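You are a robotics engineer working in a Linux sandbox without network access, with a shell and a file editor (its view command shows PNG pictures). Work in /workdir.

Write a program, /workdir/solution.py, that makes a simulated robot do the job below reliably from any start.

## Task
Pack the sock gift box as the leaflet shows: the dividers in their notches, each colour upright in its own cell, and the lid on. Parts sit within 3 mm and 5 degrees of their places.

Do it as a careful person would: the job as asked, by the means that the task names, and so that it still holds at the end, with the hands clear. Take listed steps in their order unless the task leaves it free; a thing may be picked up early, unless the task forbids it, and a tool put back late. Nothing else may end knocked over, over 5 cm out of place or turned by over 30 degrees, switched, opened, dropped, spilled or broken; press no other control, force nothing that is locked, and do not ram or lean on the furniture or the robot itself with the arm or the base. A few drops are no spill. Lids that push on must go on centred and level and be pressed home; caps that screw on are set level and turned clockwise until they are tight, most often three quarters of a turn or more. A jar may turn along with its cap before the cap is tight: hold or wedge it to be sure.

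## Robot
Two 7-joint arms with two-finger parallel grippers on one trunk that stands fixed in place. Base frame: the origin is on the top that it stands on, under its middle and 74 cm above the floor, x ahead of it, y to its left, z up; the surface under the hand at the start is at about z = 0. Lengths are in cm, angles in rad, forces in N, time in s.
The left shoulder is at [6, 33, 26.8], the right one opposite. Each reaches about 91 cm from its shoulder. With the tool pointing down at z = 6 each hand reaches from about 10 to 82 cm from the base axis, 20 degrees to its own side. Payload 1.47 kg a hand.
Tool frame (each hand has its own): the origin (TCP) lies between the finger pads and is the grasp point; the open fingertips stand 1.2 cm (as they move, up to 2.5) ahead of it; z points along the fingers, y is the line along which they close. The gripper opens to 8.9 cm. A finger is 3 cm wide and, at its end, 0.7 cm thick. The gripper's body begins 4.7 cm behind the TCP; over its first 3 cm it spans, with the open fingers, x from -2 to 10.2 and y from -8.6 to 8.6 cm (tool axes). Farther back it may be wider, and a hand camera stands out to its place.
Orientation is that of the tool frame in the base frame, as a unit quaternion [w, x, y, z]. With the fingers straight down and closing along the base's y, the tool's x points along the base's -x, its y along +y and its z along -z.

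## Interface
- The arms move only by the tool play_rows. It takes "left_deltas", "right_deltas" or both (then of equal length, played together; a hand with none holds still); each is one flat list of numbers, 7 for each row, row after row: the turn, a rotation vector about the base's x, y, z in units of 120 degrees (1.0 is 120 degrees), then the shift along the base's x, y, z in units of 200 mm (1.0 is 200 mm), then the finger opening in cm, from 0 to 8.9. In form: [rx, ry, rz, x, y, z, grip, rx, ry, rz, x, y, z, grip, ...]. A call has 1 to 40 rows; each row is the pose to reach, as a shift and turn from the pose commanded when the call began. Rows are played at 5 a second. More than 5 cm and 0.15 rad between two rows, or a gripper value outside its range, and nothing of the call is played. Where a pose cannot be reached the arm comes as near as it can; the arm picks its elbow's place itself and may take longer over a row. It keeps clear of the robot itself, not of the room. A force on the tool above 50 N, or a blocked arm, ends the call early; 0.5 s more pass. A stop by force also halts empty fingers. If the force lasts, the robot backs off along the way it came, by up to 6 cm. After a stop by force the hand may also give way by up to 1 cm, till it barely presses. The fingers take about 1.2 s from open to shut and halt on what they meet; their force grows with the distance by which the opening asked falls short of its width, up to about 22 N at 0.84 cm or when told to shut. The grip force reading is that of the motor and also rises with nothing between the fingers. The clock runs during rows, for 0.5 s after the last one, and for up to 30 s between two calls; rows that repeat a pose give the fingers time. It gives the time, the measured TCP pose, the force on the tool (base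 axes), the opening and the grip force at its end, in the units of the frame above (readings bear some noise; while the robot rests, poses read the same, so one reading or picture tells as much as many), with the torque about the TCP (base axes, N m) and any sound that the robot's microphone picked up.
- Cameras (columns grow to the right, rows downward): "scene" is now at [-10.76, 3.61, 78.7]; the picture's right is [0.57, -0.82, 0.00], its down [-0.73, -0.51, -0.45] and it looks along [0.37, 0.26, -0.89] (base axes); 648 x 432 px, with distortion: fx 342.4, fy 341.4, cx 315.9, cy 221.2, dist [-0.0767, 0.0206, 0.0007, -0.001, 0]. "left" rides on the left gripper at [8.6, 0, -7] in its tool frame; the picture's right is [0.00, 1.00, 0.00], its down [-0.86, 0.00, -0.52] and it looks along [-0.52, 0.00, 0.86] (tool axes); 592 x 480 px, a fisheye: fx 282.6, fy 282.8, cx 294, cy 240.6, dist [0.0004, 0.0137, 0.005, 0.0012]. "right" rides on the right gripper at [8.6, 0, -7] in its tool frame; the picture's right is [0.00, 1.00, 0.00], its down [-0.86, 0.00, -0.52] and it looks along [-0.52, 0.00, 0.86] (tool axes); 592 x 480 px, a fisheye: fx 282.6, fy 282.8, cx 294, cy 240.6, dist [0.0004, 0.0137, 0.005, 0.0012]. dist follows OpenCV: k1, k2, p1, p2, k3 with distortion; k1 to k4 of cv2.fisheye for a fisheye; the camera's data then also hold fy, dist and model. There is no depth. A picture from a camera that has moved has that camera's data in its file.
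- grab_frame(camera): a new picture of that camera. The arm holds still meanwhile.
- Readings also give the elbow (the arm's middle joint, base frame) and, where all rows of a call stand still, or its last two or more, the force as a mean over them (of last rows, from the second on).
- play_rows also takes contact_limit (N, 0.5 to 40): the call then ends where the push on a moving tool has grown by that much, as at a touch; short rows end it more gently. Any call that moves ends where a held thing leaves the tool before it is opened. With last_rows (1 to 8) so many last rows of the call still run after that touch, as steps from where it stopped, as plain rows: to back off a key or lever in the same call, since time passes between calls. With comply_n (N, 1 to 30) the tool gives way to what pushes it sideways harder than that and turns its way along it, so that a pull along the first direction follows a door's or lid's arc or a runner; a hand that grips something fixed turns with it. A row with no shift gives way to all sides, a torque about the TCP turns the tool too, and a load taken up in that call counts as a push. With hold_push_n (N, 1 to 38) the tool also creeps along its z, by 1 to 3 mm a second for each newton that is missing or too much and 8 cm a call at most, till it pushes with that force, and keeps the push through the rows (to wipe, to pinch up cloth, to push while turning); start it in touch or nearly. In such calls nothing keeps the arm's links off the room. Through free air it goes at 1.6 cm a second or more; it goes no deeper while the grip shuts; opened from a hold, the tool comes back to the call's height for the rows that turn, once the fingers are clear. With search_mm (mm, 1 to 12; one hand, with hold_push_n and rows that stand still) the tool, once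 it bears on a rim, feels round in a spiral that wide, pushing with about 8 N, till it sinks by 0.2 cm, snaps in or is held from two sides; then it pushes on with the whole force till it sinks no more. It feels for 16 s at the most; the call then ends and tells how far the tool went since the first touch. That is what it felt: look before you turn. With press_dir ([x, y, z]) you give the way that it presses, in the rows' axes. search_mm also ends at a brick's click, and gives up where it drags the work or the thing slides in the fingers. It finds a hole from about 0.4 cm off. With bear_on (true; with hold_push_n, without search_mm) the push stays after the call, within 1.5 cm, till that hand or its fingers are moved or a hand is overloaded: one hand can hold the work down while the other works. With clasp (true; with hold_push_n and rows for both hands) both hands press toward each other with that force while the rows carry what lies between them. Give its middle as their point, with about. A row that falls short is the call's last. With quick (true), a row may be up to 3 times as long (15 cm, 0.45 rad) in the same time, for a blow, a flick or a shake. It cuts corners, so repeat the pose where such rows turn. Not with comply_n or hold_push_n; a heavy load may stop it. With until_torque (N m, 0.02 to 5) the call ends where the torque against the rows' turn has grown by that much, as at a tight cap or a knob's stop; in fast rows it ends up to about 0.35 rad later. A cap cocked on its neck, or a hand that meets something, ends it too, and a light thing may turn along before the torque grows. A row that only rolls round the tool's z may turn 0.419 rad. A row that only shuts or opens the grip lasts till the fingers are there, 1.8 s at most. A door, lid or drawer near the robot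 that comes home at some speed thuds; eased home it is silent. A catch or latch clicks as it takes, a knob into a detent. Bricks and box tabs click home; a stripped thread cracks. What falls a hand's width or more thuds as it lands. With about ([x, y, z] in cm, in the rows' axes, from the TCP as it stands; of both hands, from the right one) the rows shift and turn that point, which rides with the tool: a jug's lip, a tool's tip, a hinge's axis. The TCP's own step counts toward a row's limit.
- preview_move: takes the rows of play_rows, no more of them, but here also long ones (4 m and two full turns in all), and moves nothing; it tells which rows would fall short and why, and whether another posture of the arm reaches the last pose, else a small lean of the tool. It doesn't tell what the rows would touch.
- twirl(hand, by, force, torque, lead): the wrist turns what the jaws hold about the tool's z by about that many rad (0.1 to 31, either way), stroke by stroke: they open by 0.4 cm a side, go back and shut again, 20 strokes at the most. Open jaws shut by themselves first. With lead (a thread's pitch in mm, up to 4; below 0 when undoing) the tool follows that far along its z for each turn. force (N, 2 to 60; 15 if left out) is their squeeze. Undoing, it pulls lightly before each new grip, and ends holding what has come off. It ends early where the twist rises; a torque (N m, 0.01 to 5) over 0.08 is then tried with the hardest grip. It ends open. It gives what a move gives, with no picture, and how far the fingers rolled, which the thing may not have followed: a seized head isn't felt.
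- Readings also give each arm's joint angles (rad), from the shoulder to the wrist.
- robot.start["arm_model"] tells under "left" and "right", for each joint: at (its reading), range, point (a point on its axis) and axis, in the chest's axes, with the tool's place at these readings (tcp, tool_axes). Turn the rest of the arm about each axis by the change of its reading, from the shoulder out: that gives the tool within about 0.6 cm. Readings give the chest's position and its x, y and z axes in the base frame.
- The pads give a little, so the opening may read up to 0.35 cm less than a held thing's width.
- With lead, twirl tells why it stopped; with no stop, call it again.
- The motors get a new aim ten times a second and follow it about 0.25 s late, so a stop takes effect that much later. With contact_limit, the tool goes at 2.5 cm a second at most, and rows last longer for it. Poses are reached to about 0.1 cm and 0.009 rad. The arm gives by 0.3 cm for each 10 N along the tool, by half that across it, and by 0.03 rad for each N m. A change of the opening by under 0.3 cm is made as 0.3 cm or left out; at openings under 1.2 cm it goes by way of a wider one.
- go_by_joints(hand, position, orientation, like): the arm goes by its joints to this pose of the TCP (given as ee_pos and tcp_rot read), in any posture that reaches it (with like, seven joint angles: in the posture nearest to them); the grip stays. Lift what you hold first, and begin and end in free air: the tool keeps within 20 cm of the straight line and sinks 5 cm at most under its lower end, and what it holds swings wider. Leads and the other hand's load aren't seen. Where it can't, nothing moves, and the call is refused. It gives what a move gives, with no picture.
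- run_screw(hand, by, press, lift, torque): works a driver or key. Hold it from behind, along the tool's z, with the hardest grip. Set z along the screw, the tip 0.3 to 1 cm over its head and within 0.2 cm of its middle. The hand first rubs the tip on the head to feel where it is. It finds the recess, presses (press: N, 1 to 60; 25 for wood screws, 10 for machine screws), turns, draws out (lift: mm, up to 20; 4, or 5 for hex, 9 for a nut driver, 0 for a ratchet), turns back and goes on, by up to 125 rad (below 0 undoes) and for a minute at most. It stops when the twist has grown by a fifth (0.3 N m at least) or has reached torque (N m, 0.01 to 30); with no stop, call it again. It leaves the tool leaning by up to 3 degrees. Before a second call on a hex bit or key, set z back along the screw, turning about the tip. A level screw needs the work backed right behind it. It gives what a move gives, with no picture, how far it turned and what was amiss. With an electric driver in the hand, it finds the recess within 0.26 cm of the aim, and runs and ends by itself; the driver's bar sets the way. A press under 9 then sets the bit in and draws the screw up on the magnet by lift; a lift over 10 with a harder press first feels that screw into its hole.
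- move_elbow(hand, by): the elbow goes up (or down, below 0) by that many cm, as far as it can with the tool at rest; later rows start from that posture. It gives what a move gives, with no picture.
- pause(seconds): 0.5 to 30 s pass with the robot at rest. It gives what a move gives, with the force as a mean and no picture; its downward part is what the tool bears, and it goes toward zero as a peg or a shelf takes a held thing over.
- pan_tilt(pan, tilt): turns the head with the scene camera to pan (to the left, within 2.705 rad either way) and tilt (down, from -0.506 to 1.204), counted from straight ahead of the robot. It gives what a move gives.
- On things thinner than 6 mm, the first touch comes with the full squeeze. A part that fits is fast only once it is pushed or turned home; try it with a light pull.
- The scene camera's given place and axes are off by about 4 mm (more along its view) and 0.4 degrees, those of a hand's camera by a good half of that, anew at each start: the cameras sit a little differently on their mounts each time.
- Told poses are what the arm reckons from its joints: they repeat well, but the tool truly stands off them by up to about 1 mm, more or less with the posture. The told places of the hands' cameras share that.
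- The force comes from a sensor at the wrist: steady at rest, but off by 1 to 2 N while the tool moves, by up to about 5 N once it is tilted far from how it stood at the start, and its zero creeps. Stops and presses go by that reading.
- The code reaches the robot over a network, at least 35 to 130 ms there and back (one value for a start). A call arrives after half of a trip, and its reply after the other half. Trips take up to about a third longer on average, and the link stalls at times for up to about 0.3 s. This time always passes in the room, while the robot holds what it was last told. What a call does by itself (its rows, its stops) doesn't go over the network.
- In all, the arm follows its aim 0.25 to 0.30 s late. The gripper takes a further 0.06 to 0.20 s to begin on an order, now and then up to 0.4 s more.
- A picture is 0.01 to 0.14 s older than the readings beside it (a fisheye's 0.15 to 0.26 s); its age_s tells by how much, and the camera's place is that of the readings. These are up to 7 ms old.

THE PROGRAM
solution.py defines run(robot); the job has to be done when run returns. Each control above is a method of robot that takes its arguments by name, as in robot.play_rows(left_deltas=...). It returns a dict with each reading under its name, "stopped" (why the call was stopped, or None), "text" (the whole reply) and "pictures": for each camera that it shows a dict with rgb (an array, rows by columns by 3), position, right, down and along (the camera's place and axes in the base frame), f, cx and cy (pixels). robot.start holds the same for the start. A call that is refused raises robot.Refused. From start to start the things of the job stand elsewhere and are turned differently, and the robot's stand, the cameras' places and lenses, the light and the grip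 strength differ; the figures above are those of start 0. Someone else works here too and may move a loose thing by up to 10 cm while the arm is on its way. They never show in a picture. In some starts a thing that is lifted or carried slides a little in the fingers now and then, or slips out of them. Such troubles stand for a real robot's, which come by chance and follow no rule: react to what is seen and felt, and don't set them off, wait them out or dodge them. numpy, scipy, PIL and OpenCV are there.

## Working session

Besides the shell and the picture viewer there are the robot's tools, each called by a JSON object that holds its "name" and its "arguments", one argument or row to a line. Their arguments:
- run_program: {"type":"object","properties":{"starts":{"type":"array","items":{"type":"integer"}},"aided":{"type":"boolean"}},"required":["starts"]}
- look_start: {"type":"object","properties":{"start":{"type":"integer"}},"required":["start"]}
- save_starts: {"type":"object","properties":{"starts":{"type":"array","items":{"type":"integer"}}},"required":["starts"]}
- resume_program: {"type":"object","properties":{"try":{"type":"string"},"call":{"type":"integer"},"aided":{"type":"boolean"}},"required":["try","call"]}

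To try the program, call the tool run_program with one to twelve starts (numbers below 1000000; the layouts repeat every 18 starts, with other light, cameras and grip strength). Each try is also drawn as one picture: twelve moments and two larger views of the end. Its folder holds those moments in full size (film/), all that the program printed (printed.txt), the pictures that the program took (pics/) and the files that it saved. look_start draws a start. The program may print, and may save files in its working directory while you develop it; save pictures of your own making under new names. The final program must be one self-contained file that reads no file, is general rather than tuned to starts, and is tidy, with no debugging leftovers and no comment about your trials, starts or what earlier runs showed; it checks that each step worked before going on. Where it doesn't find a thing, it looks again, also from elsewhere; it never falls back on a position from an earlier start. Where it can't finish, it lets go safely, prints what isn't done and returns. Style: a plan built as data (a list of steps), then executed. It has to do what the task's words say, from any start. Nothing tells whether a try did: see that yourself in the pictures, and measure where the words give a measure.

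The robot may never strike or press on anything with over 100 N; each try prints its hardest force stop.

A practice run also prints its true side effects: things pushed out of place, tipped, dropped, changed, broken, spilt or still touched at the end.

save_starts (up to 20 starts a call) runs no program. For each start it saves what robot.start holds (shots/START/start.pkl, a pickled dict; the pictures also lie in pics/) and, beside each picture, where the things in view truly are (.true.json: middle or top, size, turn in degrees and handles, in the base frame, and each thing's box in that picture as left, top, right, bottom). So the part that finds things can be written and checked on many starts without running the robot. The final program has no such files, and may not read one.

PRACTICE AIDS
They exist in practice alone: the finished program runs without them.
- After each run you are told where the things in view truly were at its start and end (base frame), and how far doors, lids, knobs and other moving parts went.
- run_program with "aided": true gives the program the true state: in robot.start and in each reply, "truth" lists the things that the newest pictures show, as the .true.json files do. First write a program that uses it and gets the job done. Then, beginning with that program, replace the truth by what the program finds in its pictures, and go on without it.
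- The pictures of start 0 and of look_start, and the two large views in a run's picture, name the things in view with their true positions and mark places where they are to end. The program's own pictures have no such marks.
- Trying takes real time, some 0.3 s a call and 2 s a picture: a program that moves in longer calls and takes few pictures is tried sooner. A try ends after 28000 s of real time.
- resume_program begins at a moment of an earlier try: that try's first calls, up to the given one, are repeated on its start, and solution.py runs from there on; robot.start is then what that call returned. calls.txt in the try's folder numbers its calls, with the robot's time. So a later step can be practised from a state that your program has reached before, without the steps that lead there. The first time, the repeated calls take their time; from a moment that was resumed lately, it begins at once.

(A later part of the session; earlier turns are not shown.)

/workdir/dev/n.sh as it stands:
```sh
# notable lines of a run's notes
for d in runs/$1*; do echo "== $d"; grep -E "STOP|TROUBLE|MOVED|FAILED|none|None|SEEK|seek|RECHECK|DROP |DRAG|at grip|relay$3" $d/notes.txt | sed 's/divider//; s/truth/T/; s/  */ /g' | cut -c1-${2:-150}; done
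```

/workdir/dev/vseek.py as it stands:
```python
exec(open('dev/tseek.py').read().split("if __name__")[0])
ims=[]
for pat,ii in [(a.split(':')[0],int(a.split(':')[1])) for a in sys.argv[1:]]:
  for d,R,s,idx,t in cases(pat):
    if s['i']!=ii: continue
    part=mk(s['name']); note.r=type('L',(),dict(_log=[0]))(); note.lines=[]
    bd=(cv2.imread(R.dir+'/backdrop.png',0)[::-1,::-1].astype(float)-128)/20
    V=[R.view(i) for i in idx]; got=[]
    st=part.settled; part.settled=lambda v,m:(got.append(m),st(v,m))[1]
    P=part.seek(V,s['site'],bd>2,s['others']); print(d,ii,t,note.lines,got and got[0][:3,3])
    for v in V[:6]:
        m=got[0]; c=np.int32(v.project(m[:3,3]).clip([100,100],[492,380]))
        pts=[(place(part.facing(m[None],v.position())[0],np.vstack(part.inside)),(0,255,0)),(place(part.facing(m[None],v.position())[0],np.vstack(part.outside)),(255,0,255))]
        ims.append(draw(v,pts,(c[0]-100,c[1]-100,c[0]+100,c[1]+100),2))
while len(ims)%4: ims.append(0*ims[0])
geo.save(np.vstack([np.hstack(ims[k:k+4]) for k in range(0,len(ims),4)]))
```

{"name": "run_program", "arguments": {
  "starts": [20,32,50,53,54,55,56,57,58,59,60,61],
  "aided": true
}}

```text
start 20: the program ran to its end; ended at 785 s after 530 calls; force stops 0; side effects: none; picture: runs/026_start20/film.png
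truly, at the start (base frame, cm): sock box middle [22.9, 26.6, 2.2], turned -79.0 degrees; long divider middle [37.7, 56.5, 3.1], turned -90.0 degrees; short divider middle [27.5, 56.5, 3.1], turned -90.0 degrees; short divider middle [30.9, 56.5, 3.1], turned -90.0 degrees; short divider middle [34.3, 56.5, 3.1], turned -90.0 degrees; red sock roll middle [39.7, -10.8, 3.1], turned -105.0 degrees; orange sock roll middle [25.5, -13.0, 3.1], turned -80.0 degrees; yellow sock roll middle [40.3, -2.3, 3.1], turned 14.0 degrees; green sock roll middle [16.9, 8.9, 3.1], turned 74.0 degrees; white sock roll middle [30.4, 7.5, 3.1], turned 98.0 degrees; blue sock roll middle [38.8, 6.5, 3.1], turned 161.0 degrees; pink sock roll middle [11.8, -1.3, 3.1], turned -153.0 degrees; purple sock roll middle [23.6, -4.4, 3.1], turned -151.0 degrees; sock box lid middle [42.3, 26.2, 3.2], turned -93.0 degrees; leaflet middle [62.4, 25.0, 13.3], turned -90.0 degrees; slotted block middle [32.6, 56.5, 1.2], turned -90.0 degrees
truly, at the end (base frame, cm): sock box middle [24.1, 26.6, 2.2], turned -79.0 degrees; long divider middle [24.1, 26.6, 2.3], turned -79.0 degrees; short divider middle [21.5, 55.6, 3.1], turned -94.0 degrees; short divider middle [21.9, 56.1, 4.2], turned -94.0 degrees; short divider middle [25.1, 21.0, 2.3], turned -169.0 degrees; red sock roll middle [39.7, -10.8, 3.1], turned -105.0 degrees; orange sock roll middle [25.5, -13.0, 3.1], turned -80.0 degrees; yellow sock roll middle [40.3, -2.3, 3.1], turned 14.0 degrees; green sock roll middle [16.9, 8.9, 3.1], turned 74.0 degrees; white sock roll middle [30.4, 7.5, 3.1], turned 98.0 degrees; blue sock roll middle [38.8, 6.5, 3.1], turned 161.0 degrees; pink sock roll middle [11.8, -1.3, 3.1], turned -153.0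 degrees; purple sock roll middle [23.6, -4.4, 3.1], turned -151.0 degrees; sock box lid middle [42.3, 26.2, 3.2], turned -93.0 degrees; slotted block middle [26.8, 57.9, 1.2], turned -94.0 degrees; taped stock carton middle [58.0, -26.0, 6.5], turned -88.0 degrees
FAILED
cpu 31

start 32: the program ran to its end; ended at 596 s after 294 calls; force stops 0; side effects: none; picture: runs/026_start32/film.png
truly, at the start (base frame, cm): sock box middle [26.9, 30.0, 2.2], turned -88.0 degrees; long divider middle [26.5, 55.2, 3.1], turned -125.0 degrees; short divider middle [18.1, 61.0, 3.1], turned -125.0 degrees; short divider middle [20.9, 59.1, 3.1], turned -125.0 degrees; short divider middle [23.7, 57.1, 3.1], turned -125.0 degrees; red sock roll middle [35.8, -5.3, 3.1], turned -70.0 degrees; orange sock roll middle [20.7, -6.8, 3.1], turned -54.0 degrees; yellow sock roll middle [46.9, 7.2, 3.1], turned -18.0 degrees; green sock roll middle [10.8, 20.2, 3.1], turned 36.0 degrees; white sock roll middle [24.3, 11.3, 3.1], turned 95.0 degrees; blue sock roll middle [39.0, 8.6, 3.1], turned 137.0 degrees; pink sock roll middle [10.7, 3.8, 3.1], turned -174.0 degrees; purple sock roll middle [22.2, 4.3, 3.1], turned -84.0 degrees; sock box lid middle [42.5, 32.0, 3.2], turned -90.0 degrees; slotted block middle [22.3, 58.1, 1.2], turned -125.0 degrees; leaflet middle [60.7, 35.0, 13.3], turned -88.0 degrees
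truly, at the end (base frame, cm): sock box middle [25.9, 29.5, 2.2], turned -88.0 degrees; long divider middle [25.9, 29.5, 2.3], turned 92.0 degrees; short divider middle [25.8, 35.3, 2.3], turned -178.0 degrees; short divider middle [25.9, 29.6, 2.3], turned 2.0 degrees; short divider middle [26.1, 23.7, 2.3], turned 2.0 degrees; red sock roll middle [35.8, -5.3, 3.1], turned -70.0 degrees; orange sock roll middle [20.7, -6.8, 3.1], turned -54.0 degrees; yellow sock roll middle [46.9, 7.2, 3.1], turned -18.0 degrees; green sock roll middle [10.8, 20.2, 3.1], turned 36.0 degrees; white sock roll middle [24.3, 11.3, 3.1], turned 95.0 degrees; blue sock roll middle [39.0, 8.6, 3.1], turned 137.0 degrees; pink sock roll middle [10.7, 3.8, 3.1], turned -174.0 degrees; purple sock roll middle [22.2, 4.3, 3.1], turned -84.0 degrees; sock box lid middle [42.5, 32.0, 3.2], turned -90.0 degrees; slotted block middle [22.2, 58.2, 1.2], turned -124.0 degrees; taped stock carton middle [58.0, -21.0, 6.5], turned -88.0 degrees
cpu 13

start 50: the program ran to its end; ended at 644 s after 307 calls; force stops 0; side effects: none; picture: runs/026_start50/film.png
truly, at the start (base frame, cm): sock box middle [26.9, 30.0, 2.2], turned -88.0 degrees; long divider middle [26.5, 55.2, 3.1], turned -125.0 degrees; short divider middle [18.1, 61.0, 3.1], turned -125.0 degrees; short divider middle [20.9, 59.1, 3.1], turned -125.0 degrees; short divider middle [23.7, 57.1, 3.1], turned -125.0 degrees; red sock roll middle [35.8, -5.3, 3.1], turned -70.0 degrees; orange sock roll middle [20.7, -6.8, 3.1], turned -54.0 degrees; yellow sock roll middle [46.9, 7.2, 3.1], turned -18.0 degrees; green sock roll middle [10.8, 20.2, 3.1], turned 36.0 degrees; white sock roll middle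 [24.3, 11.3, 3.1], turned 95.0 degrees; blue sock roll middle [39.0, 8.6, 3.1], turned 137.0 degrees; pink sock roll middle [10.7, 3.8, 3.1], turned -174.0 degrees; purple sock roll middle [22.2, 4.3, 3.1], turned -84.0 degrees; sock box lid middle [42.5, 32.0, 3.2], turned -90.0 degrees; leaflet middle [60.7, 34.9, 13.3], turned -88.0 degrees; slotted block middle [22.3, 58.1, 1.2], turned -125.0 degrees
truly, at the end (base frame, cm): sock box middle [25.4, 29.7, 2.2], turned -87.0 degrees; long divider middle [25.4, 29.7, 2.3], turned 93.0 degrees; short divider middle [25.2, 35.5, 2.3], turned -177.0 degrees; short divider middle [25.5, 29.7, 2.3], turned -177.0 degrees; short divider middle [25.8, 23.9, 2.3], turned -177.0 degrees; red sock roll middle [35.8, -5.3, 3.1], turned -70.0 degrees; orange sock roll middle [20.7, -6.8, 3.1], turned -54.0 degrees; yellow sock roll middle [46.9, 7.2, 3.1], turned -18.0 degrees; green sock roll middle [10.8, 20.2, 3.1], turned 36.0 degrees; white sock roll middle [24.3, 11.3, 3.1], turned 95.0 degrees; blue sock roll middle [39.0, 8.6, 3.1], turned 137.0 degrees; pink sock roll middle [10.7, 3.8, 3.1], turned -174.0 degrees; purple sock roll middle [22.2, 4.3, 3.1], turned -84.0 degrees; sock box lid middle [42.5, 32.0, 3.2], turned -90.0 degrees; slotted block middle [22.3, 58.1, 1.2], turned -124.0 degrees; taped stock carton middle [58.0, -21.0, 6.5], turned -88.0 degrees
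cpu 18

start 53: the program ran to its end; ended at 930 s after 497 calls; force stops 0; side effects: none; picture: runs/026_start53/film.png
truly, at the start (base frame, cm): sock box middle [27.1, 18.9, 2.2], turned -89.0 degrees; long divider middle [35.8, 47.5, 3.1], turned -64.0 degrees; short divider middle [26.6, 42.9, 3.1], turned -64.0 degrees; short divider middle [29.7, 44.5, 3.1], turned -64.0 degrees; short divider middle [32.7, 46.0, 3.1], turned -64.0 degrees; red sock roll middle [30.3, -14.7, 3.1], turned -80.0 degrees; orange sock roll middle [13.0, -5.6, 3.1], turned -32.0 degrees; yellow sock roll middle [39.6, -7.0, 3.1], turned 3.0 degrees; green sock roll middle [16.0, 8.7, 3.1], turned 74.0 degrees; white sock roll middle [25.3, 1.6, 3.1], turned 84.0 degrees; blue sock roll middle [41.0, 0.5, 3.1], turned 174.0 degrees; pink sock roll middle [21.6, -9.0, 3.1], turned -172.0 degrees; purple sock roll middle [29.8, -7.0, 3.1], turned -118.0 degrees; sock box lid middle [42.5, 22.0, 3.2], turned -90.0 degrees; leaflet middle [60.7, 16.9, 13.3], turned -92.0 degrees; slotted block middle [31.2, 45.2, 1.2], turned -64.0 degrees
truly, at the end (base frame, cm): sock box middle [26.0, 18.5, 2.2], turned -89.0 degrees; long divider middle [26.1, 18.5, 2.3], turned -89.0 degrees; short divider middle [26.0, 18.5, 2.3], turned -179.0 degrees; short divider middle [26.1, 12.7, 2.3], turned -179.0 degrees; short divider middle [25.9, 24.4, 2.3], turned 1.0 degrees; red sock roll middle [30.3, -14.7, 3.1], turned -80.0 degrees; orange sock roll middle [13.0, -5.6, 3.1], turned -32.0 degrees; yellow sock roll middle [39.6, -7.0, 3.1], turned 3.0 degrees; green sock roll middle [16.0, 8.7, 3.1], turned 74.0 degrees; white sock roll middle [25.3, 1.6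, 3.1], turned 84.0 degrees; blue sock roll middle [41.0, 0.5, 3.1], turned 174.0 degrees; pink sock roll middle [21.6, -9.0, 3.1], turned -172.0 degrees; purple sock roll middle [29.8, -7.0, 3.1], turned -118.0 degrees; sock box lid middle [42.5, 22.0, 3.2], turned -90.0 degrees; taped stock carton middle [58.0, -31.0, 6.5], turned -88.0 degrees; slotted block middle [31.2, 45.2, 1.2], turned -63.0 degrees
cpu 34

start 54: the program ran to its end; ended at 393 s after 222 calls; force stops 0; side effects: none; picture: runs/026_start54/film.png
truly, at the start (base frame, cm): sock box middle [24.7, 30.0, 2.2], turned -92.0 degrees; long divider middle [22.4, 62.0, 3.1], turned -57.0 degrees; short divider middle [13.9, 56.4, 3.1], turned -57.0 degrees; short divider middle [16.7, 58.3, 3.1], turned -57.0 degrees; short divider middle [19.6, 60.1, 3.1], turned -57.0 degrees; red sock roll middle [33.8, -7.6, 3.1], turned -63.0 degrees; orange sock roll middle [18.1, -6.3, 3.1], turned -25.0 degrees; yellow sock roll middle [38.0, 1.1, 3.1], turned 19.0 degrees; green sock roll middle [11.6, 21.7, 3.1], turned 77.0 degrees; white sock roll middle [26.2, 11.9, 3.1], turned 93.0 degrees; blue sock roll middle [39.0, 12.3, 3.1], turned 144.0 degrees; pink sock roll middle [16.8, 4.1, 3.1], turned 166.0 degrees; purple sock roll middle [25.2, 3.9, 3.1], turned -109.0 degrees; sock box lid middle [40.7, 31.1, 3.2], turned -89.0 degrees; leaflet middle [61.7, 34.1, 13.3], turned -87.0 degrees; taped stock carton middle [58.0, -21.0, 6.5], turned -88.0 degrees
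truly, at the end (base frame, cm): sock box middle [24.7, 29.5, 2.2], turned -92.0 degrees; long divider middle [24.8, 29.6, 2.3], turned -92.0 degrees; short divider middle [13.9, 56.4, 3.1], turned -57.0 degrees; short divider middle [16.8, 58.3, 3.1], turned -57.0 degrees; short divider middle [30.0, 32.7, 4.2], turned -145.0 degrees; red sock roll middle [33.8, -7.6, 3.1], turned -63.0 degrees; orange sock roll middle [18.1, -6.3, 3.1], turned -25.0 degrees; yellow sock roll middle [38.0, 1.1, 3.1], turned 19.0 degrees; green sock roll middle [11.6, 21.7, 3.1], turned 77.0 degrees; white sock roll middle [26.2, 11.9, 3.1], turned 93.0 degrees; blue sock roll middle [39.0, 12.3, 3.1], turned 144.0 degrees; pink sock roll middle [16.8, 4.1, 3.1], turned 166.0 degrees; purple sock roll middle [25.2, 3.9, 3.1], turned -109.0 degrees; sock box lid middle [40.7, 31.1, 3.2], turned -89.0 degrees; slotted block middle [18.2, 59.2, 1.2], turned -57.0 degrees; taped stock carton middle [58.0, -21.0, 6.5], turned -88.0 degrees
FAILED
cpu 21

start 55: the program ran to its end; ended at 641 s after 288 calls; force stops 0; side effects: none; picture: runs/026_start55/film.png
truly, at the start (base frame, cm): sock box middle [26.8, 31.5, 2.2], turned -91.0 degrees; long divider middle [27.1, 57.1, 3.1], turned -115.0 degrees; short divider middle [17.9, 61.4, 3.1], turned -115.0 degrees; short divider middle [21.0, 60.0, 3.1], turned -115.0 degrees; short divider middle [24.1, 58.6, 3.1], turned -115.0 degrees; red sock roll middle [33.0, -8.9, 3.1], turned -94.0 degrees; orange sock roll middle [20.0, -5.8, 3.1], turned -44.0 degrees; yellow sock roll middle [38.2, -0.3, 3.1], turned -9.0 degrees; green sock roll middle [18.9, 12.7, 3.1], turned 27.0 degrees; white sock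 roll middle [30.0, 11.9, 3.1], turned 106.0 degrees; blue sock roll middle [46.9, 13.5, 3.1], turned 145.0 degrees; pink sock roll middle [10.8, 3.6, 3.1], turned -171.0 degrees; purple sock roll middle [28.7, 3.5, 3.1], turned -104.0 degrees; sock box lid middle [43.3, 34.2, 3.2], turned -97.0 degrees; leaflet middle [62.4, 37.7, 13.3], turned -90.0 degrees; slotted block middle [22.5, 59.3, 1.2], turned -115.0 degrees
truly, at the end (base frame, cm): sock box middle [26.4, 31.8, 2.2], turned -91.0 degrees; long divider middle [26.4, 31.8, 2.3], turned -91.0 degrees; short divider middle [26.5, 37.6, 2.3], turned 179.0 degrees; short divider middle [26.5, 31.8, 2.3], turned 179.0 degrees; short divider middle [26.3, 26.0, 2.3], turned -1.0 degrees; red sock roll middle [33.0, -8.9, 3.1], turned -94.0 degrees; orange sock roll middle [20.0, -5.8, 3.1], turned -44.0 degrees; yellow sock roll middle [38.2, -0.3, 3.1], turned -9.0 degrees; green sock roll middle [18.9, 12.7, 3.1], turned 27.0 degrees; white sock roll middle [30.0, 11.9, 3.1], turned 106.0 degrees; blue sock roll middle [46.9, 13.5, 3.1], turned 145.0 degrees; pink sock roll middle [10.8, 3.6, 3.1], turned -171.0 degrees; purple sock roll middle [28.7, 3.5, 3.1], turned -104.0 degrees; sock box lid middle [43.3, 34.2, 3.2], turned -97.0 degrees; slotted block middle [22.6, 59.2, 1.2], turned -115.0 degrees; taped stock carton middle [58.0, -21.0, 6.5], turned -88.0 degrees
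cpu 14

start 56: the program ran to its end; ended at 1223 s after 703 calls; force stops 0; side effects: none; picture: runs/026_start56/film.png
truly, at the start (base frame, cm): sock box middle [22.9, 26.6, 2.2], turned -79.0 degrees; long divider middle [37.7, 56.5, 3.1], turned -90.0 degrees; short divider middle [27.5, 56.5, 3.1], turned -90.0 degrees; short divider middle [30.9, 56.5, 3.1], turned -90.0 degrees; short divider middle [34.3, 56.5, 3.1], turned -90.0 degrees; red sock roll middle [39.7, -10.8, 3.1], turned -105.0 degrees; orange sock roll middle [25.5, -13.0, 3.1], turned -80.0 degrees; yellow sock roll middle [40.3, -2.3, 3.1], turned 14.0 degrees; green sock roll middle [16.9, 8.9, 3.1], turned 74.0 degrees; white sock roll middle [30.4, 7.5, 3.1], turned 98.0 degrees; blue sock roll middle [38.8, 6.5, 3.1], turned 161.0 degrees; pink sock roll middle [11.8, -1.3, 3.1], turned -153.0 degrees; purple sock roll middle [23.6, -4.4, 3.1], turned -151.0 degrees; sock box lid middle [42.3, 26.2, 3.2], turned -93.0 degrees; slotted block middle [32.6, 56.5, 1.2], turned -90.0 degrees; gift box middle [60.0, 76.0, 14.0], turned -82.0 degrees
truly, at the end (base frame, cm): sock box middle [24.3, 26.3, 2.2], turned -79.0 degrees; long divider middle [24.4, 26.3, 2.3], turned -79.0 degrees; short divider middle [27.6, 56.5, 3.1], turned -90.0 degrees; short divider middle [32.4, 56.8, 2.5], turned -90.0 degrees; short divider middle [34.5, 56.5, 3.1], turned -90.0 degrees; red sock roll middle [39.7, -10.8, 3.1], turned -105.0 degrees; orange sock roll middle [25.5, -13.0, 3.1], turned -80.0 degrees; yellow sock roll middle [40.3, -2.3, 3.1], turned 14.0 degrees; green sock roll middle [16.9, 8.9, 3.1], turned 74.0 degrees; white sock roll middle [30.4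, 7.5, 3.1], turned 98.0 degrees; blue sock roll middle [38.8, 6.5, 3.1], turned 161.0 degrees; pink sock roll middle [11.8, -1.3, 3.1], turned -153.0 degrees; purple sock roll middle [23.6, -4.4, 3.1], turned -151.0 degrees; sock box lid middle [42.3, 26.2, 3.2], turned -93.0 degrees; slotted block middle [32.7, 56.5, 1.2], turned -90.0 degrees; taped stock carton middle [58.0, -26.0, 6.5], turned -88.0 degrees
FAILED
cpu 79

start 57: the program ran to its end; ended at 1133 s after 605 calls; force stops 0; side effects: none; picture: runs/026_start57/film.png
truly, at the start (base frame, cm): sock box middle [23.2, 15.5, 2.2], turned -95.0 degrees; long divider middle [35.5, 44.6, 3.1], turned -92.0 degrees; short divider middle [25.3, 44.9, 3.1], turned -92.0 degrees; short divider middle [28.7, 44.8, 3.1], turned -92.0 degrees; short divider middle [32.1, 44.7, 3.1], turned -92.0 degrees; red sock roll middle [37.0, -20.8, 3.1], turned -75.0 degrees; orange sock roll middle [9.0, -8.1, 3.1], turned -51.0 degrees; yellow sock roll middle [40.1, -12.5, 3.1], turned 22.0 degrees; green sock roll middle [21.1, -2.5, 3.1], turned 43.0 degrees; white sock roll middle [29.9, -1.4, 3.1], turned 96.0 degrees; blue sock roll middle [42.1, -1.3, 3.1], turned 170.0 degrees; pink sock roll middle [21.3, -12.9, 3.1], turned 169.0 degrees; purple sock roll middle [30.0, -12.8, 3.1], turned -115.0 degrees; sock box lid middle [40.4, 17.7, 3.2], turned -91.0 degrees; leaflet middle [60.6, 12.4, 13.3], turned -90.0 degrees; slotted block middle [30.4, 44.7, 1.2], turned -92.0 degrees
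truly, at the end (base frame, cm): sock box middle [22.9, 15.2, 2.2], turned -95.0 degrees; long divider middle [22.9, 15.2, 2.3], turned -95.0 degrees; short divider middle [22.4, 9.4, 2.3], turned 175.0 degrees; short divider middle [38.8, 42.9, 3.6], turned -93.0 degrees; short divider middle [41.1, 42.6, 2.8], turned -93.0 degrees; red sock roll middle [37.0, -20.8, 3.1], turned -75.0 degrees; orange sock roll middle [9.0, -8.1, 3.1], turned -51.0 degrees; yellow sock roll middle [40.1, -12.5, 3.1], turned 22.0 degrees; green sock roll middle [21.1, -2.5, 3.1], turned 43.0 degrees; white sock roll middle [29.9, -1.4, 3.1], turned 96.0 degrees; blue sock roll middle [42.1, -1.3, 3.1], turned 170.0 degrees; pink sock roll middle [21.3, -12.9, 3.1], turned 169.0 degrees; purple sock roll middle [30.0, -12.8, 3.1], turned -115.0 degrees; sock box lid middle [40.4, 17.7, 3.2], turned -91.0 degrees; taped stock carton middle [58.0, -36.0, 6.5], turned -88.0 degrees; slotted block middle [41.0, 43.0, 1.2], turned -93.0 degrees
FAILED
cpu 48

start 58: the program ran to its end; ended at 760 s after 357 calls; force stops 0; side effects: none; picture: runs/026_start58/film.png
truly, at the start (base frame, cm): sock box middle [25.5, 20.0, 2.2], turned -90.0 degrees; long divider middle [23.4, 45.3, 3.1], turned -72.0 degrees; short divider middle [13.7, 42.2, 3.1], turned -72.0 degrees; short divider middle [17.0, 43.2, 3.1], turned -72.0 degrees; short divider middle [20.2, 44.3, 3.1], turned -72.0 degrees; red sock roll middle [30.4, -15.7, 3.1], turned -75.0 degrees; orange sock roll middle [21.1, -14.2, 3.1], turned -61.0 degrees; yellow sock roll middle [45.9, -3.4, 3.1], turned -8.0 degrees; green sock roll middle [11.8, 1.7, 3.1], turned 17.0 degrees; white sock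 roll middle [26.4, 2.1, 3.1], turned 125.0 degrees; blue sock roll middle [44.6, 8.3, 3.1], turned 142.0 degrees; pink sock roll middle [21.8, -5.9, 3.1], turned -171.0 degrees; purple sock roll middle [35.1, -8.0, 3.1], turned -114.0 degrees; sock box lid middle [42.2, 27.2, 3.2], turned -97.0 degrees; leaflet middle [62.6, 16.7, 13.3], turned -90.0 degrees; slotted block middle [18.6, 43.7, 1.2], turned -72.0 degrees
truly, at the end (base frame, cm): sock box middle [18.7, 12.1, 2.2], turned -77.0 degrees; long divider middle [18.7, 12.1, 2.3], turned -77.0 degrees; short divider middle [20.0, 6.5, 2.3], turned -167.0 degrees; short divider middle [18.7, 12.2, 2.3], turned -167.0 degrees; short divider middle [17.4, 17.8, 2.3], turned 13.0 degrees; red sock roll middle [30.4, -15.7, 3.1], turned -75.0 degrees; orange sock roll middle [21.1, -14.2, 3.1], turned -61.0 degrees; yellow sock roll middle [45.9, -3.4, 3.1], turned -8.0 degrees; green sock roll middle [11.8, 1.7, 3.1], turned 17.0 degrees; white sock roll middle [26.3, -1.1, 3.1], turned 137.0 degrees; blue sock roll middle [44.6, 8.3, 3.1], turned 142.0 degrees; pink sock roll middle [21.8, -5.9, 3.1], turned -171.0 degrees; purple sock roll middle [35.1, -8.0, 3.1], turned -114.0 degrees; sock box lid middle [42.2, 27.2, 3.2], turned -97.0 degrees; slotted block middle [18.5, 43.7, 1.2], turned -72.0 degrees; taped stock carton middle [58.0, -31.0, 6.5], turned -88.0 degrees
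cpu 19

start 59: the program ran to its end; ended at 799 s after 409 calls; force stops 0; side effects: none; picture: runs/026_start59/film.png
truly, at the start (base frame, cm): sock box middle [26.6, 31.3, 2.2], turned -91.0 degrees; long divider middle [38.3, 61.4, 3.1], turned -87.0 degrees; short divider middle [28.1, 60.9, 3.1], turned -87.0 degrees; short divider middle [31.5, 61.0, 3.1], turned -87.0 degrees; short divider middle [34.9, 61.2, 3.1], turned -87.0 degrees; red sock roll middle [34.5, -4.4, 3.1], turned -105.0 degrees; orange sock roll middle [24.3, -4.9, 3.1], turned -23.0 degrees; yellow sock roll middle [47.5, 3.9, 3.1], turned -15.0 degrees; green sock roll middle [10.6, 15.4, 3.1], turned 30.0 degrees; white sock roll middle [26.8, 11.7, 3.1], turned 98.0 degrees; blue sock roll middle [40.7, 13.7, 3.1], turned 123.0 degrees; pink sock roll middle [15.9, 3.2, 3.1], turned 155.0 degrees; purple sock roll middle [37.0, 5.3, 3.1], turned -126.0 degrees; sock box lid middle [42.5, 32.0, 3.2], turned -90.0 degrees; slotted block middle [33.2, 61.1, 1.2], turned -87.0 degrees; leaflet middle [61.0, 29.9, 13.3], turned -90.0 degrees
truly, at the end (base frame, cm): sock box middle [25.6, 31.1, 2.2], turned -90.0 degrees; long divider middle [25.6, 31.2, 2.3], turned -90.0 degrees; short divider middle [25.7, 36.9, 2.3], turned 0.0 degrees; short divider middle [25.6, 25.4, 2.3], turned 180.0 degrees; short divider middle [25.7, 31.1, 2.3], turned 0.0 degrees; red sock roll middle [34.5, -4.4, 3.1], turned -105.0 degrees; orange sock roll middle [24.3, -4.9, 3.1], turned -23.0 degrees; yellow sock roll middle [47.5, 3.9, 3.1], turned -15.0 degrees; green sock roll middle [10.6, 15.4, 3.1], turned 30.0 degrees; white sock roll middle [26.8, 11.7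, 3.1], turned 98.0 degrees; blue sock roll middle [40.7, 13.7, 3.1], turned 123.0 degrees; pink sock roll middle [15.9, 3.2, 3.1], turned 155.0 degrees; purple sock roll middle [37.0, 5.3, 3.1], turned -126.0 degrees; sock box lid middle [42.4, 32.0, 3.2], turned -90.0 degrees; slotted block middle [32.4, 56.1, 1.2], turned -86.0 degrees; taped stock carton middle [58.0, -21.0, 6.5], turned -88.0 degrees
cpu 25

start 60: the program ran to its end; ended at 635 s after 281 calls; force stops 0; side effects: none; picture: runs/026_start60/film.png
truly, at the start (base frame, cm): sock box middle [24.2, 20.1, 2.2], turned -80.0 degrees; long divider middle [22.9, 46.3, 3.1], turned -126.0 degrees; short divider middle [14.7, 52.3, 3.1], turned -126.0 degrees; short divider middle [17.4, 50.3, 3.1], turned -126.0 degrees; short divider middle [20.2, 48.3, 3.1], turned -126.0 degrees; red sock roll middle [35.9, -16.5, 3.1], turned -72.0 degrees; orange sock roll middle [27.2, -14.8, 3.1], turned -59.0 degrees; yellow sock roll middle [47.8, -1.6, 3.1], turned 7.0 degrees; green sock roll middle [10.2, 2.8, 3.1], turned 73.0 degrees; white sock roll middle [29.5, 2.6, 3.1], turned 95.0 degrees; blue sock roll middle [43.7, 7.8, 3.1], turned 165.0 degrees; pink sock roll middle [11.9, -8.0, 3.1], turned 155.0 degrees; purple sock roll middle [30.0, -5.6, 3.1], turned -105.0 degrees; sock box lid middle [42.3, 25.3, 3.2], turned -90.0 degrees; leaflet middle [61.9, 18.4, 13.3], turned -91.0 degrees; slotted block middle [18.8, 49.3, 1.2], turned -126.0 degrees
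truly, at the end (base frame, cm): sock box middle [24.5, 20.4, 2.2], turned -81.0 degrees; long divider middle [24.6, 20.3, 2.3], turned 99.0 degrees; short divider middle [23.7, 26.1, 2.3], turned 9.0 degrees; short divider middle [24.6, 20.3, 2.3], turned -171.0 degrees; short divider middle [25.5, 14.6, 2.3], turned -171.0 degrees; red sock roll middle [35.9, -16.5, 3.1], turned -72.0 degrees; orange sock roll middle [27.2, -14.8, 3.1], turned -59.0 degrees; yellow sock roll middle [47.8, -1.6, 3.1], turned 7.0 degrees; green sock roll middle [10.2, 2.8, 3.1], turned 73.0 degrees; white sock roll middle [29.5, 2.6, 3.1], turned 95.0 degrees; blue sock roll middle [43.7, 7.8, 3.1], turned 165.0 degrees; pink sock roll middle [11.9, -8.0, 3.1], turned 155.0 degrees; purple sock roll middle [30.0, -5.6, 3.1], turned -105.0 degrees; sock box lid middle [42.5, 25.3, 3.2], turned -90.0 degrees; slotted block middle [18.9, 49.3, 1.2], turned -127.0 degrees; taped stock carton middle [58.0, -31.0, 6.5], turned -88.0 degrees
cpu 15

start 61: the program ran to its end; ended at 963 s after 432 calls; force stops 0; side effects: none; picture: runs/026_start61/film.png
truly, at the start (base frame, cm): sock box middle [25.0, 21.0, 2.2], turned -97.0 degrees; long divider middle [22.1, 49.5, 3.1], turned -53.0 degrees; short divider middle [14.0, 43.3, 3.1], turned -53.0 degrees; short divider middle [16.7, 45.3, 3.1], turned -53.0 degrees; short divider middle [19.4, 47.4, 3.1], turned -53.0 degrees; red sock roll middle [33.0, -14.2, 3.1], turned -95.0 degrees; orange sock roll middle [21.9, -14.0, 3.1], turned -79.0 degrees; yellow sock roll middle [45.8, -7.0, 3.1], turned 2.0 degrees; green sock roll middle [21.1, 2.8, 3.1], turned 58.0 degrees; white sock roll middle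 [29.5, 2.0, 3.1], turned 93.0 degrees; blue sock roll middle [42.7, 1.7, 3.1], turned 121.0 degrees; pink sock roll middle [14.0, -6.6, 3.1], turned -143.0 degrees; purple sock roll middle [30.0, -6.5, 3.1], turned -121.0 degrees; sock box lid middle [41.9, 20.9, 3.2], turned -93.0 degrees; leaflet middle [61.3, 20.3, 13.3], turned -90.0 degrees; taped stock carton middle [58.0, -31.0, 6.5], turned -88.0 degrees
truly, at the end (base frame, cm): sock box middle [23.8, 20.9, 2.2], turned -97.0 degrees; long divider middle [23.8, 20.9, 2.3], turned -97.0 degrees; short divider middle [23.8, 20.8, 2.3], turned 173.0 degrees; short divider middle [23.1, 15.1, 2.3], turned 173.0 degrees; short divider middle [24.5, 26.7, 2.3], turned 173.0 degrees; red sock roll middle [33.0, -14.2, 3.1], turned -95.0 degrees; orange sock roll middle [21.9, -14.0, 3.1], turned -79.0 degrees; yellow sock roll middle [45.8, -7.0, 3.1], turned 2.0 degrees; green sock roll middle [21.1, 2.8, 3.1], turned 58.0 degrees; white sock roll middle [29.5, 2.0, 3.1], turned 93.0 degrees; blue sock roll middle [42.7, 1.7, 3.1], turned 121.0 degrees; pink sock roll middle [14.0, -6.6, 3.1], turned -143.0 degrees; purple sock roll middle [30.0, -6.5, 3.1], turned -121.0 degrees; sock box lid middle [41.9, 20.9, 3.2], turned -93.0 degrees; slotted block middle [18.1, 46.4, 1.2], turned -52.0 degrees; taped stock carton middle [58.0, -31.0, 6.5], turned -88.0 degrees
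cpu 21
```

```bash
cd /workdir; for s in 20 54 57; do sh dev/n.sh 026_start$s 140 "|SLIP| cost " | grep -v -E "seek 0|slipped from" | uniq -f1 | head -42; done
```

```text
== runs/026_start20
32 long left cost 0.7 
41 DROP long 1 1 [37.73, 44.86, 12.92]
42 SLIP long left [37.73 44.86 12.92]
63 SEEK long [37.99 54.56 2.18] (([37.98, 54.56, 4.08]), 0) T [([38.0, 54.5, 4.2], -89.0, 0)]
76 SEEK long [37.98 54.57 2.22] (([37.97, 54.58, 4.12]), 0) T [([38.0, 54.5, 4.2], -89.0, 0)]
79 long left cost 0.4 
112 short left cost 0.3 
121 SLIP short left [34.3 53.61 12.02]
142 SEEK short [35.89 55.38 1.42] (([35.08, 55.38, 3.14]), 25) T [([27.5, 56.5, 3.1], -90.0, 0), ([30.9, 56.5, 3.1], -90.0, 0), ([34.3, 55.3
158 SEEK short [31.37 55.35 2.25] (([32.79, 55.36, 3.51]), 49) T [([27.5, 56.5, 3.1], -90.0, 0), ([30.9, 56.5, 3.1], -90.0, 0), ([34.3, 55.3
163 short left cost 14.7 
171 TROUBLE the grip on the short was 1.25 cm wide
190 SEEK short [32.66 55.72 1.2 ] (([33. , 55.7 , 3.07]), 10) T [([26.8, 57.2, 3.1], -94.0, 6), ([30.1, 57.0, 3.1], -94.0, 0), ([33.4, 55.5,
206 SEEK short [33.4 55.51 1.12] (([33.37, 55.51, 3.02]), 1) T [([26.8, 57.2, 3.1], -94.0, 6), ([30.1, 57.0, 3.1], -94.0, 0), ([33.4, 55.5, 
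209 short left cost 1.9 
241 short left cost 0.2 
245 TROUBLE the short is not where it was
266 SEEK short [31.05 57.05 1.2 ] (([30.59, 57.08, 3.05]), 14) T [([26.9, 57.2, 3.1], -93.0, 7), ([30.1, 57.0, 3.1], -93.0, 0)]
282 SEEK short [31.04 56.98 1.22] (([30.59, 57. , 3.07]), 14) T [([26.9, 57.2, 3.1], -93.0, 7), ([30.1, 57.0, 3.1], -93.0, 0)]
286 short left cost 1.3 
292 DROP short 0 6 [30.21, 59.95, 13.1]
293 SLIP short left [30.21 59.95 13.1 ]
314 SEEK short [31. 55.42 2.54] (([29.18, 55.41, 3.06]), 74) T [([27.2, 55.6, 3.1], -93.0, 8), ([29.2, 55.4, 3.1], -92.0, 74)]
330 SEEK short [31. 55.44 2.53] (([29.18, 55.43, 3.08]), 73) T [([27.2, 55.6, 3.1], -93.0, 8), ([29.2, 55.4, 3.1], -92.0, 74)]
336 short left cost 0.2 
340 TROUBLE the short is not where it was
362 SEEK short [31.01 55.42 2.5 ] (([29.21, 55.4 , 3.09]), 72) T [([27.2, 55.6, 3.1], -93.0, 8), ([29.2, 55.4, 3.1], -92.0, 74)]
378 SEEK short [31.02 55.44 2.5 ] (([29.21, 55.43, 3.08]), 72) T [([27.2, 55.6, 3.1], -93.0, 8), ([29.2, 55.4, 3.1], -92.0, 74)]
382 short left cost 2.5 relay
382 DRAG [-9. 0.] left 0.0
402 SEEK short [22.52 55.28 2.26] (([20.73, 55.38, 2.88]), 71) T [([18.7, 55.5, 3.1], -93.0, 8), ([20.7, 55.4, 2.9], -93.0, 74)]
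418 SEEK short [22.53 55.29 2.29] (([20.73, 55.39, 2.89]), 71) T [([18.7, 55.5, 3.1], -93.0, 8), ([20.7, 55.4, 2.9], -93.0, 74)]
421 short left cost 1.3 relay
425 TROUBLE the fingers met something on the way to the short 
446 SEEK short [22.5 55.27 2.36] (([20.67, 55.37, 2.86]), 75) T [([18.7, 55.6, 3.1], -93.0, 8), ([20.7, 55.4, 2.9], -93.0, 73)]
462 SEEK short [22.52 55.29 2.71] (([20.63, 55.4 , 2.71]), 90) T [([18.7, 55.6, 3.1], -93.0, 8), ([20.7, 55.4, 2.9], -93.0, 73)]
465 short left cost 0.0 relay
473 TROUBLE the grip on the short was 2.39 cm wide
493 SEEK short [23.39 55.39 2.26] (([21.58, 55.49, 2.83]), 73) T [([19.6, 55.6, 3.1], -93.0, 8), ([21.6, 55.5, 2.9], -93.0, 73)]
509 SEEK short [23.44 55.4 2.69] (([21.54, 55.51, 2.69]), 90) T [([19.6, 55.6, 3.1], -93.0, 8), ([21.6, 55.5, 2.9], -93.0, 73)]
512 short left cost 1.0 relay
== runs/026_start54
32 long left cost 0.1 
61 short left cost 0.1 
70 DROP short 1 13 [31.06, 31.08, 12.26]
71 SLIP short left [31.06 31.08 12.26]
92 SEEK short [29.34 34.39 3.56] (([29.97, 32.74, 4.27]), 68) T [([30.0, 32.7, 4.2], -145.0, 72)]
104 SEEK short [29.35 34.4 3.53] (([30. , 32.75, 4.21]), 69) T [([30.0, 32.7, 4.2], -145.0, 72)]
105 DRAG [-1. 0.] left 0.0
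105 TROUBLE no arm reaches the short and its place
121 SEEK short [29.34 34.4 3.54] (([29.97, 32.76, 4.25]), 68) T [([30.0, 32.7, 4.2], -145.0, 72)]
132 SEEK short [29.34 34.4 3.53] (([29.98, 32.75, 4.24]), 68) T [([30.0, 32.7, 4.2], -145.0, 72)]
133 DRAG [-1. 0.] left 0.0
133 TROUBLE no arm reaches the short and its place
149 SEEK short [29.34 34.38 3.59] (([29.97, 32.73, 4.31]), 68) T [([30.0, 32.7, 4.2], -145.0, 72)]
160 SEEK short [29.34 34.38 3.6 ] (([29.98, 32.73, 4.3 ]), 68) T [([30.0, 32.7, 4.2], -145.0, 72)]
161 DRAG [0. 0.] left 0.0
161 TROUBLE no arm reaches the short and its place
177 SEEK short [29.33 34.39 3.58] (([29.96, 32.75, 4.29]), 68) T [([30.0, 32.7, 4.2], -145.0, 72)]
188 SEEK short [29.35 34.39 3.54] (([29.99, 32.75, 4.24]), 69) T [([30.0, 32.7, 4.2], -145.0, 72)]
189 DRAG [0. 0.] left 0.0
189 TROUBLE no arm reaches the short and its place
205 SEEK short [29.36 34.39 3.58] (([29.99, 32.75, 4.3 ]), 68) T [([30.0, 32.7, 4.2], -145.0, 72)]
216 SEEK short [29.35 34.39 3.58] (([29.99, 32.74, 4.29]), 68) T [([30.0, 32.7, 4.2], -145.0, 72)]
217 DRAG [0. 0.] left 0.0
217 TROUBLE no arm reaches the short and its place
217 FAILED _only_s ['short divider']
== runs/026_start57
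33 long left cost 0.1 
63 short left cost 0.0 
72 DROP short 1 1 [35.42, 39.31, 12.91]
73 SLIP short left [35.42 39.31 12.91]
98 SEEK short [32.17 44.46 2.21] (([30.42, 44.51, 2.96]), 67) T [([25.2, 44.9, 3.1], -92.0, 0), ([28.5, 44.8, 3.1], -92.0, 8), ([30.4, 44.4,
110 seek 1.02 16798 [0.99 0.99 0.43 0.99 0.99 0.19]
110 SEEK short [32.18 44.41 2.23] (([30.43, 44.47, 2.96]), 67) T [([25.2, 44.9, 3.1], -92.0, 0), ([28.5, 44.8, 3.1], -92.0, 8), ([30.4, 44.4
113 short left cost 0.0 
117 TROUBLE the short is not where it was
144 SEEK short [32.19 44.41 2.23] (([30.42, 44.47, 2.93]), 69) T [([25.2, 44.9, 3.1], -92.0, 0), ([28.5, 44.8, 3.1], -92.0, 8), ([30.4, 44.4
156 SEEK short [32.2 44.4 2.24] (([30.4 , 44.46, 2.85]), 71) T [([25.2, 44.9, 3.1], -92.0, 0), ([28.5, 44.8, 3.1], -92.0, 8), ([30.4, 44.4, 
159 short left cost 0.0 
204 SEEK short [32.15 44.44 2.32] (([30.33, 44.5 , 2.86]), 73) T [([28.4, 44.8, 3.1], -92.0, 8), ([30.4, 44.4, 2.9], -92.0, 73)]
216 SEEK short [32.15 44.4 2.32] (([30.31, 44.46, 2.78]), 76) T [([28.4, 44.8, 3.1], -92.0, 8), ([30.4, 44.4, 2.9], -92.0, 73)]
219 short left cost 2.4 relay
223 TROUBLE the fingers met something on the way to the short 
248 SEEK short [32.14 44.43 2.32] (([30.32, 44.49, 2.87]), 73) T [([28.4, 44.8, 3.1], -92.0, 8), ([30.4, 44.4, 2.9], -92.0, 73)]
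260 SEEK short [32.2 44.36 2.72] (([30.31, 44.42, 2.72]), 90) T [([28.4, 44.8, 3.1], -92.0, 8), ([30.4, 44.4, 2.9], -92.0, 73)]
263 short left cost 0.0 relay
271 TROUBLE the grip on the short was 2.28 cm wide
295 SEEK short [33.35 44.31 2.24] (([31.52, 44.37, 2.75]), 75) T [([29.5, 44.7, 3.5], -92.0, 10), ([31.6, 44.3, 2.8], -92.0, 75)]
312 short left cost 3.8 relay
312 DRAG [11. -2.] left 3.0
328 seek 1.00 41608 [0.97 0.98]
328 SEEK short [40.42 42.73 2.18] (([38.63, 42.79, 2.82]), 70) T [([36.6, 43.1, 3.4], -92.0, 11), ([38.6, 42.7, 2.8], -92.0, 76)]
344 SEEK short [40.43 42.68 2.2 ] (([38.64, 42.74, 2.85]), 70) T [([36.6, 43.1, 3.4], -92.0, 11), ([38.6, 42.7, 2.8], -92.0, 76)]
347 short left cost 1.4 relay
351 TROUBLE the fingers met something on the way to the short 
367 SEEK short [40.44 42.63 2.2 ] (([38.55, 42.7 , 2.2 ]), 90) T [([36.6, 43.1, 3.4], -92.0, 11), ([38.7, 42.7, 2.8], -92.0, 75)]
380 SEEK short [40.42 42.69 2.19] (([38.65, 42.75, 2.88]), 69) T [([36.6, 43.1, 3.4], -92.0, 11), ([38.7, 42.7, 2.8], -92.0, 75)]
383 short left cost 4.5 relay
383 DRAG [4. 0.] left 2.3180062770843506
399 SEEK short [41.26 42.63 2.2 ] (([39.51, 42.69, 2.94]), 67) T [([37.5, 42.9, 3.2], -92.0, 8), ([39.5, 42.6, 2.9], -92.0, 74)]
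415 SEEK short [41.31 42.59 2.71] (([39.41, 42.65, 2.71]), 90) T [([37.5, 42.9, 3.2], -92.0, 8), ([39.5, 42.6, 2.9], -92.0, 74)]
418 short left cost 0.0 relay
426 TROUBLE the grip on the short was 2.32 cm wide
442 SEEK short [42.25 42.54 2.27] (([40.44, 42.63, 2.83]), 73) T [([38.2, 42.9, 3.7], -93.0, 18), ([40.5, 42.6, 2.7], -93.0, 79)]
456 seek 1.00 16060 [0.94 0.98 0.98 0.99 0. ]
456 SEEK short [42.25 42.52 2.25] (([40.43, 42.6 , 2.8 ]), 73) T [([38.2, 42.9, 3.7], -93.0, 18), ([40.5, 42.6, 2.7], -93.0, 79)]
459 short left cost 4.2 relay
459 DRAG [2. 0.] left 3.0
```

```bash
cd /workdir; grep -E "^(142|158) " runs/026_start20/notes.txt | cut -c1-260; sh dev/n.sh 026_start56 140 "|SLIP| cost " | grep -v -E "seek 0|slipped from" | uniq -f1 | head -16;  python dev/vseek.py 026_start20:158 026_start54:104
```

```text
142     seek 0.86 17185 [0.81 0.83]
142     support 0.81
142   SEEK short divider [35.89 55.38  1.42] (([35.08, 55.38,  3.14]), 25) truth [([27.5, 56.5, 3.1], -90.0, 0), ([30.9, 56.5, 3.1], -90.0, 0), ([34.3, 55.3, 3.1], -90.0, 0)]
158     seek 0.86 3289 [0.81 0.83 0.81 0.82]
158     support 0.75
158   SEEK short divider [31.37 55.35  2.25] (([32.79, 55.36,  3.51]), 49) truth [([27.5, 56.5, 3.1], -90.0, 0), ([30.9, 56.5, 3.1], -90.0, 0), ([34.3, 55.3, 3.1], -90.0, 0)]
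== runs/026_start56
31 long left cost 0.4 
64 short left cost 0.0 
72 DROP short 0 6 [31.0, 59.37, 13.22]
73 SLIP short left [31. 59.37 13.22]
95 SEEK short [31. 59.37 13.22] None T [([27.6, 56.5, 3.1], -90.0, 0), ([32.4, 56.8, 2.5], -90.0, 90), ([34.5, 56.5, 3.1], -90.0, 4)]
134 SEEK short [28 30 0] None T []
164 SEEK short [28 52 0] None T [([27.6, 56.5, 3.1], -90.0, 0), ([32.4, 56.8, 2.5], -90.0, 90), ([34.5, 56.5, 3.1], -90.0, 4)]
193 SEEK short [28 5 0] None T []
216 SEEK short [ 28 -20 0] None T []
225 TROUBLE the short was not found
252 SEEK short [28 30 0] None T []
282 SEEK short [28 52 0] None T [([27.6, 56.5, 3.1], -90.0, 0), ([32.4, 56.8, 2.5], -90.0, 90), ([34.5, 56.5, 3.1], -90.0, 4)]
311 SEEK short [28 5 0] None T []
334 SEEK short [ 28 -20 0] None T []
343 TROUBLE the short was not found
026_start20 158 {'name': 'short divider', 'centre': [34.3, 55.3, 3.1], 'size': [11.9, 0.3, 3.8], 'yaw': -90.0, 'tilt': 0, 'foot_top_z': [1.2, 5.0]} ['0     seek 0.86 536 [0.814 0.829 0.815 0.825]', '0     support 0.75'] [33.135 55.256  3.352]
026_start54 104 {'name': 'short divider', 'centre': [30.0, 32.7, 4.2], 'size': [11.9, 0.3, 3.8], 'yaw': -145.0, 'tilt': 72, 'foot_top_z': [0.4, 8.0]} ['0     seek 0.93 17152 [0.88  0.929 0.697 0.935 0.889]', '0     support 0.66'] [30.166 32.946  4.093]
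```

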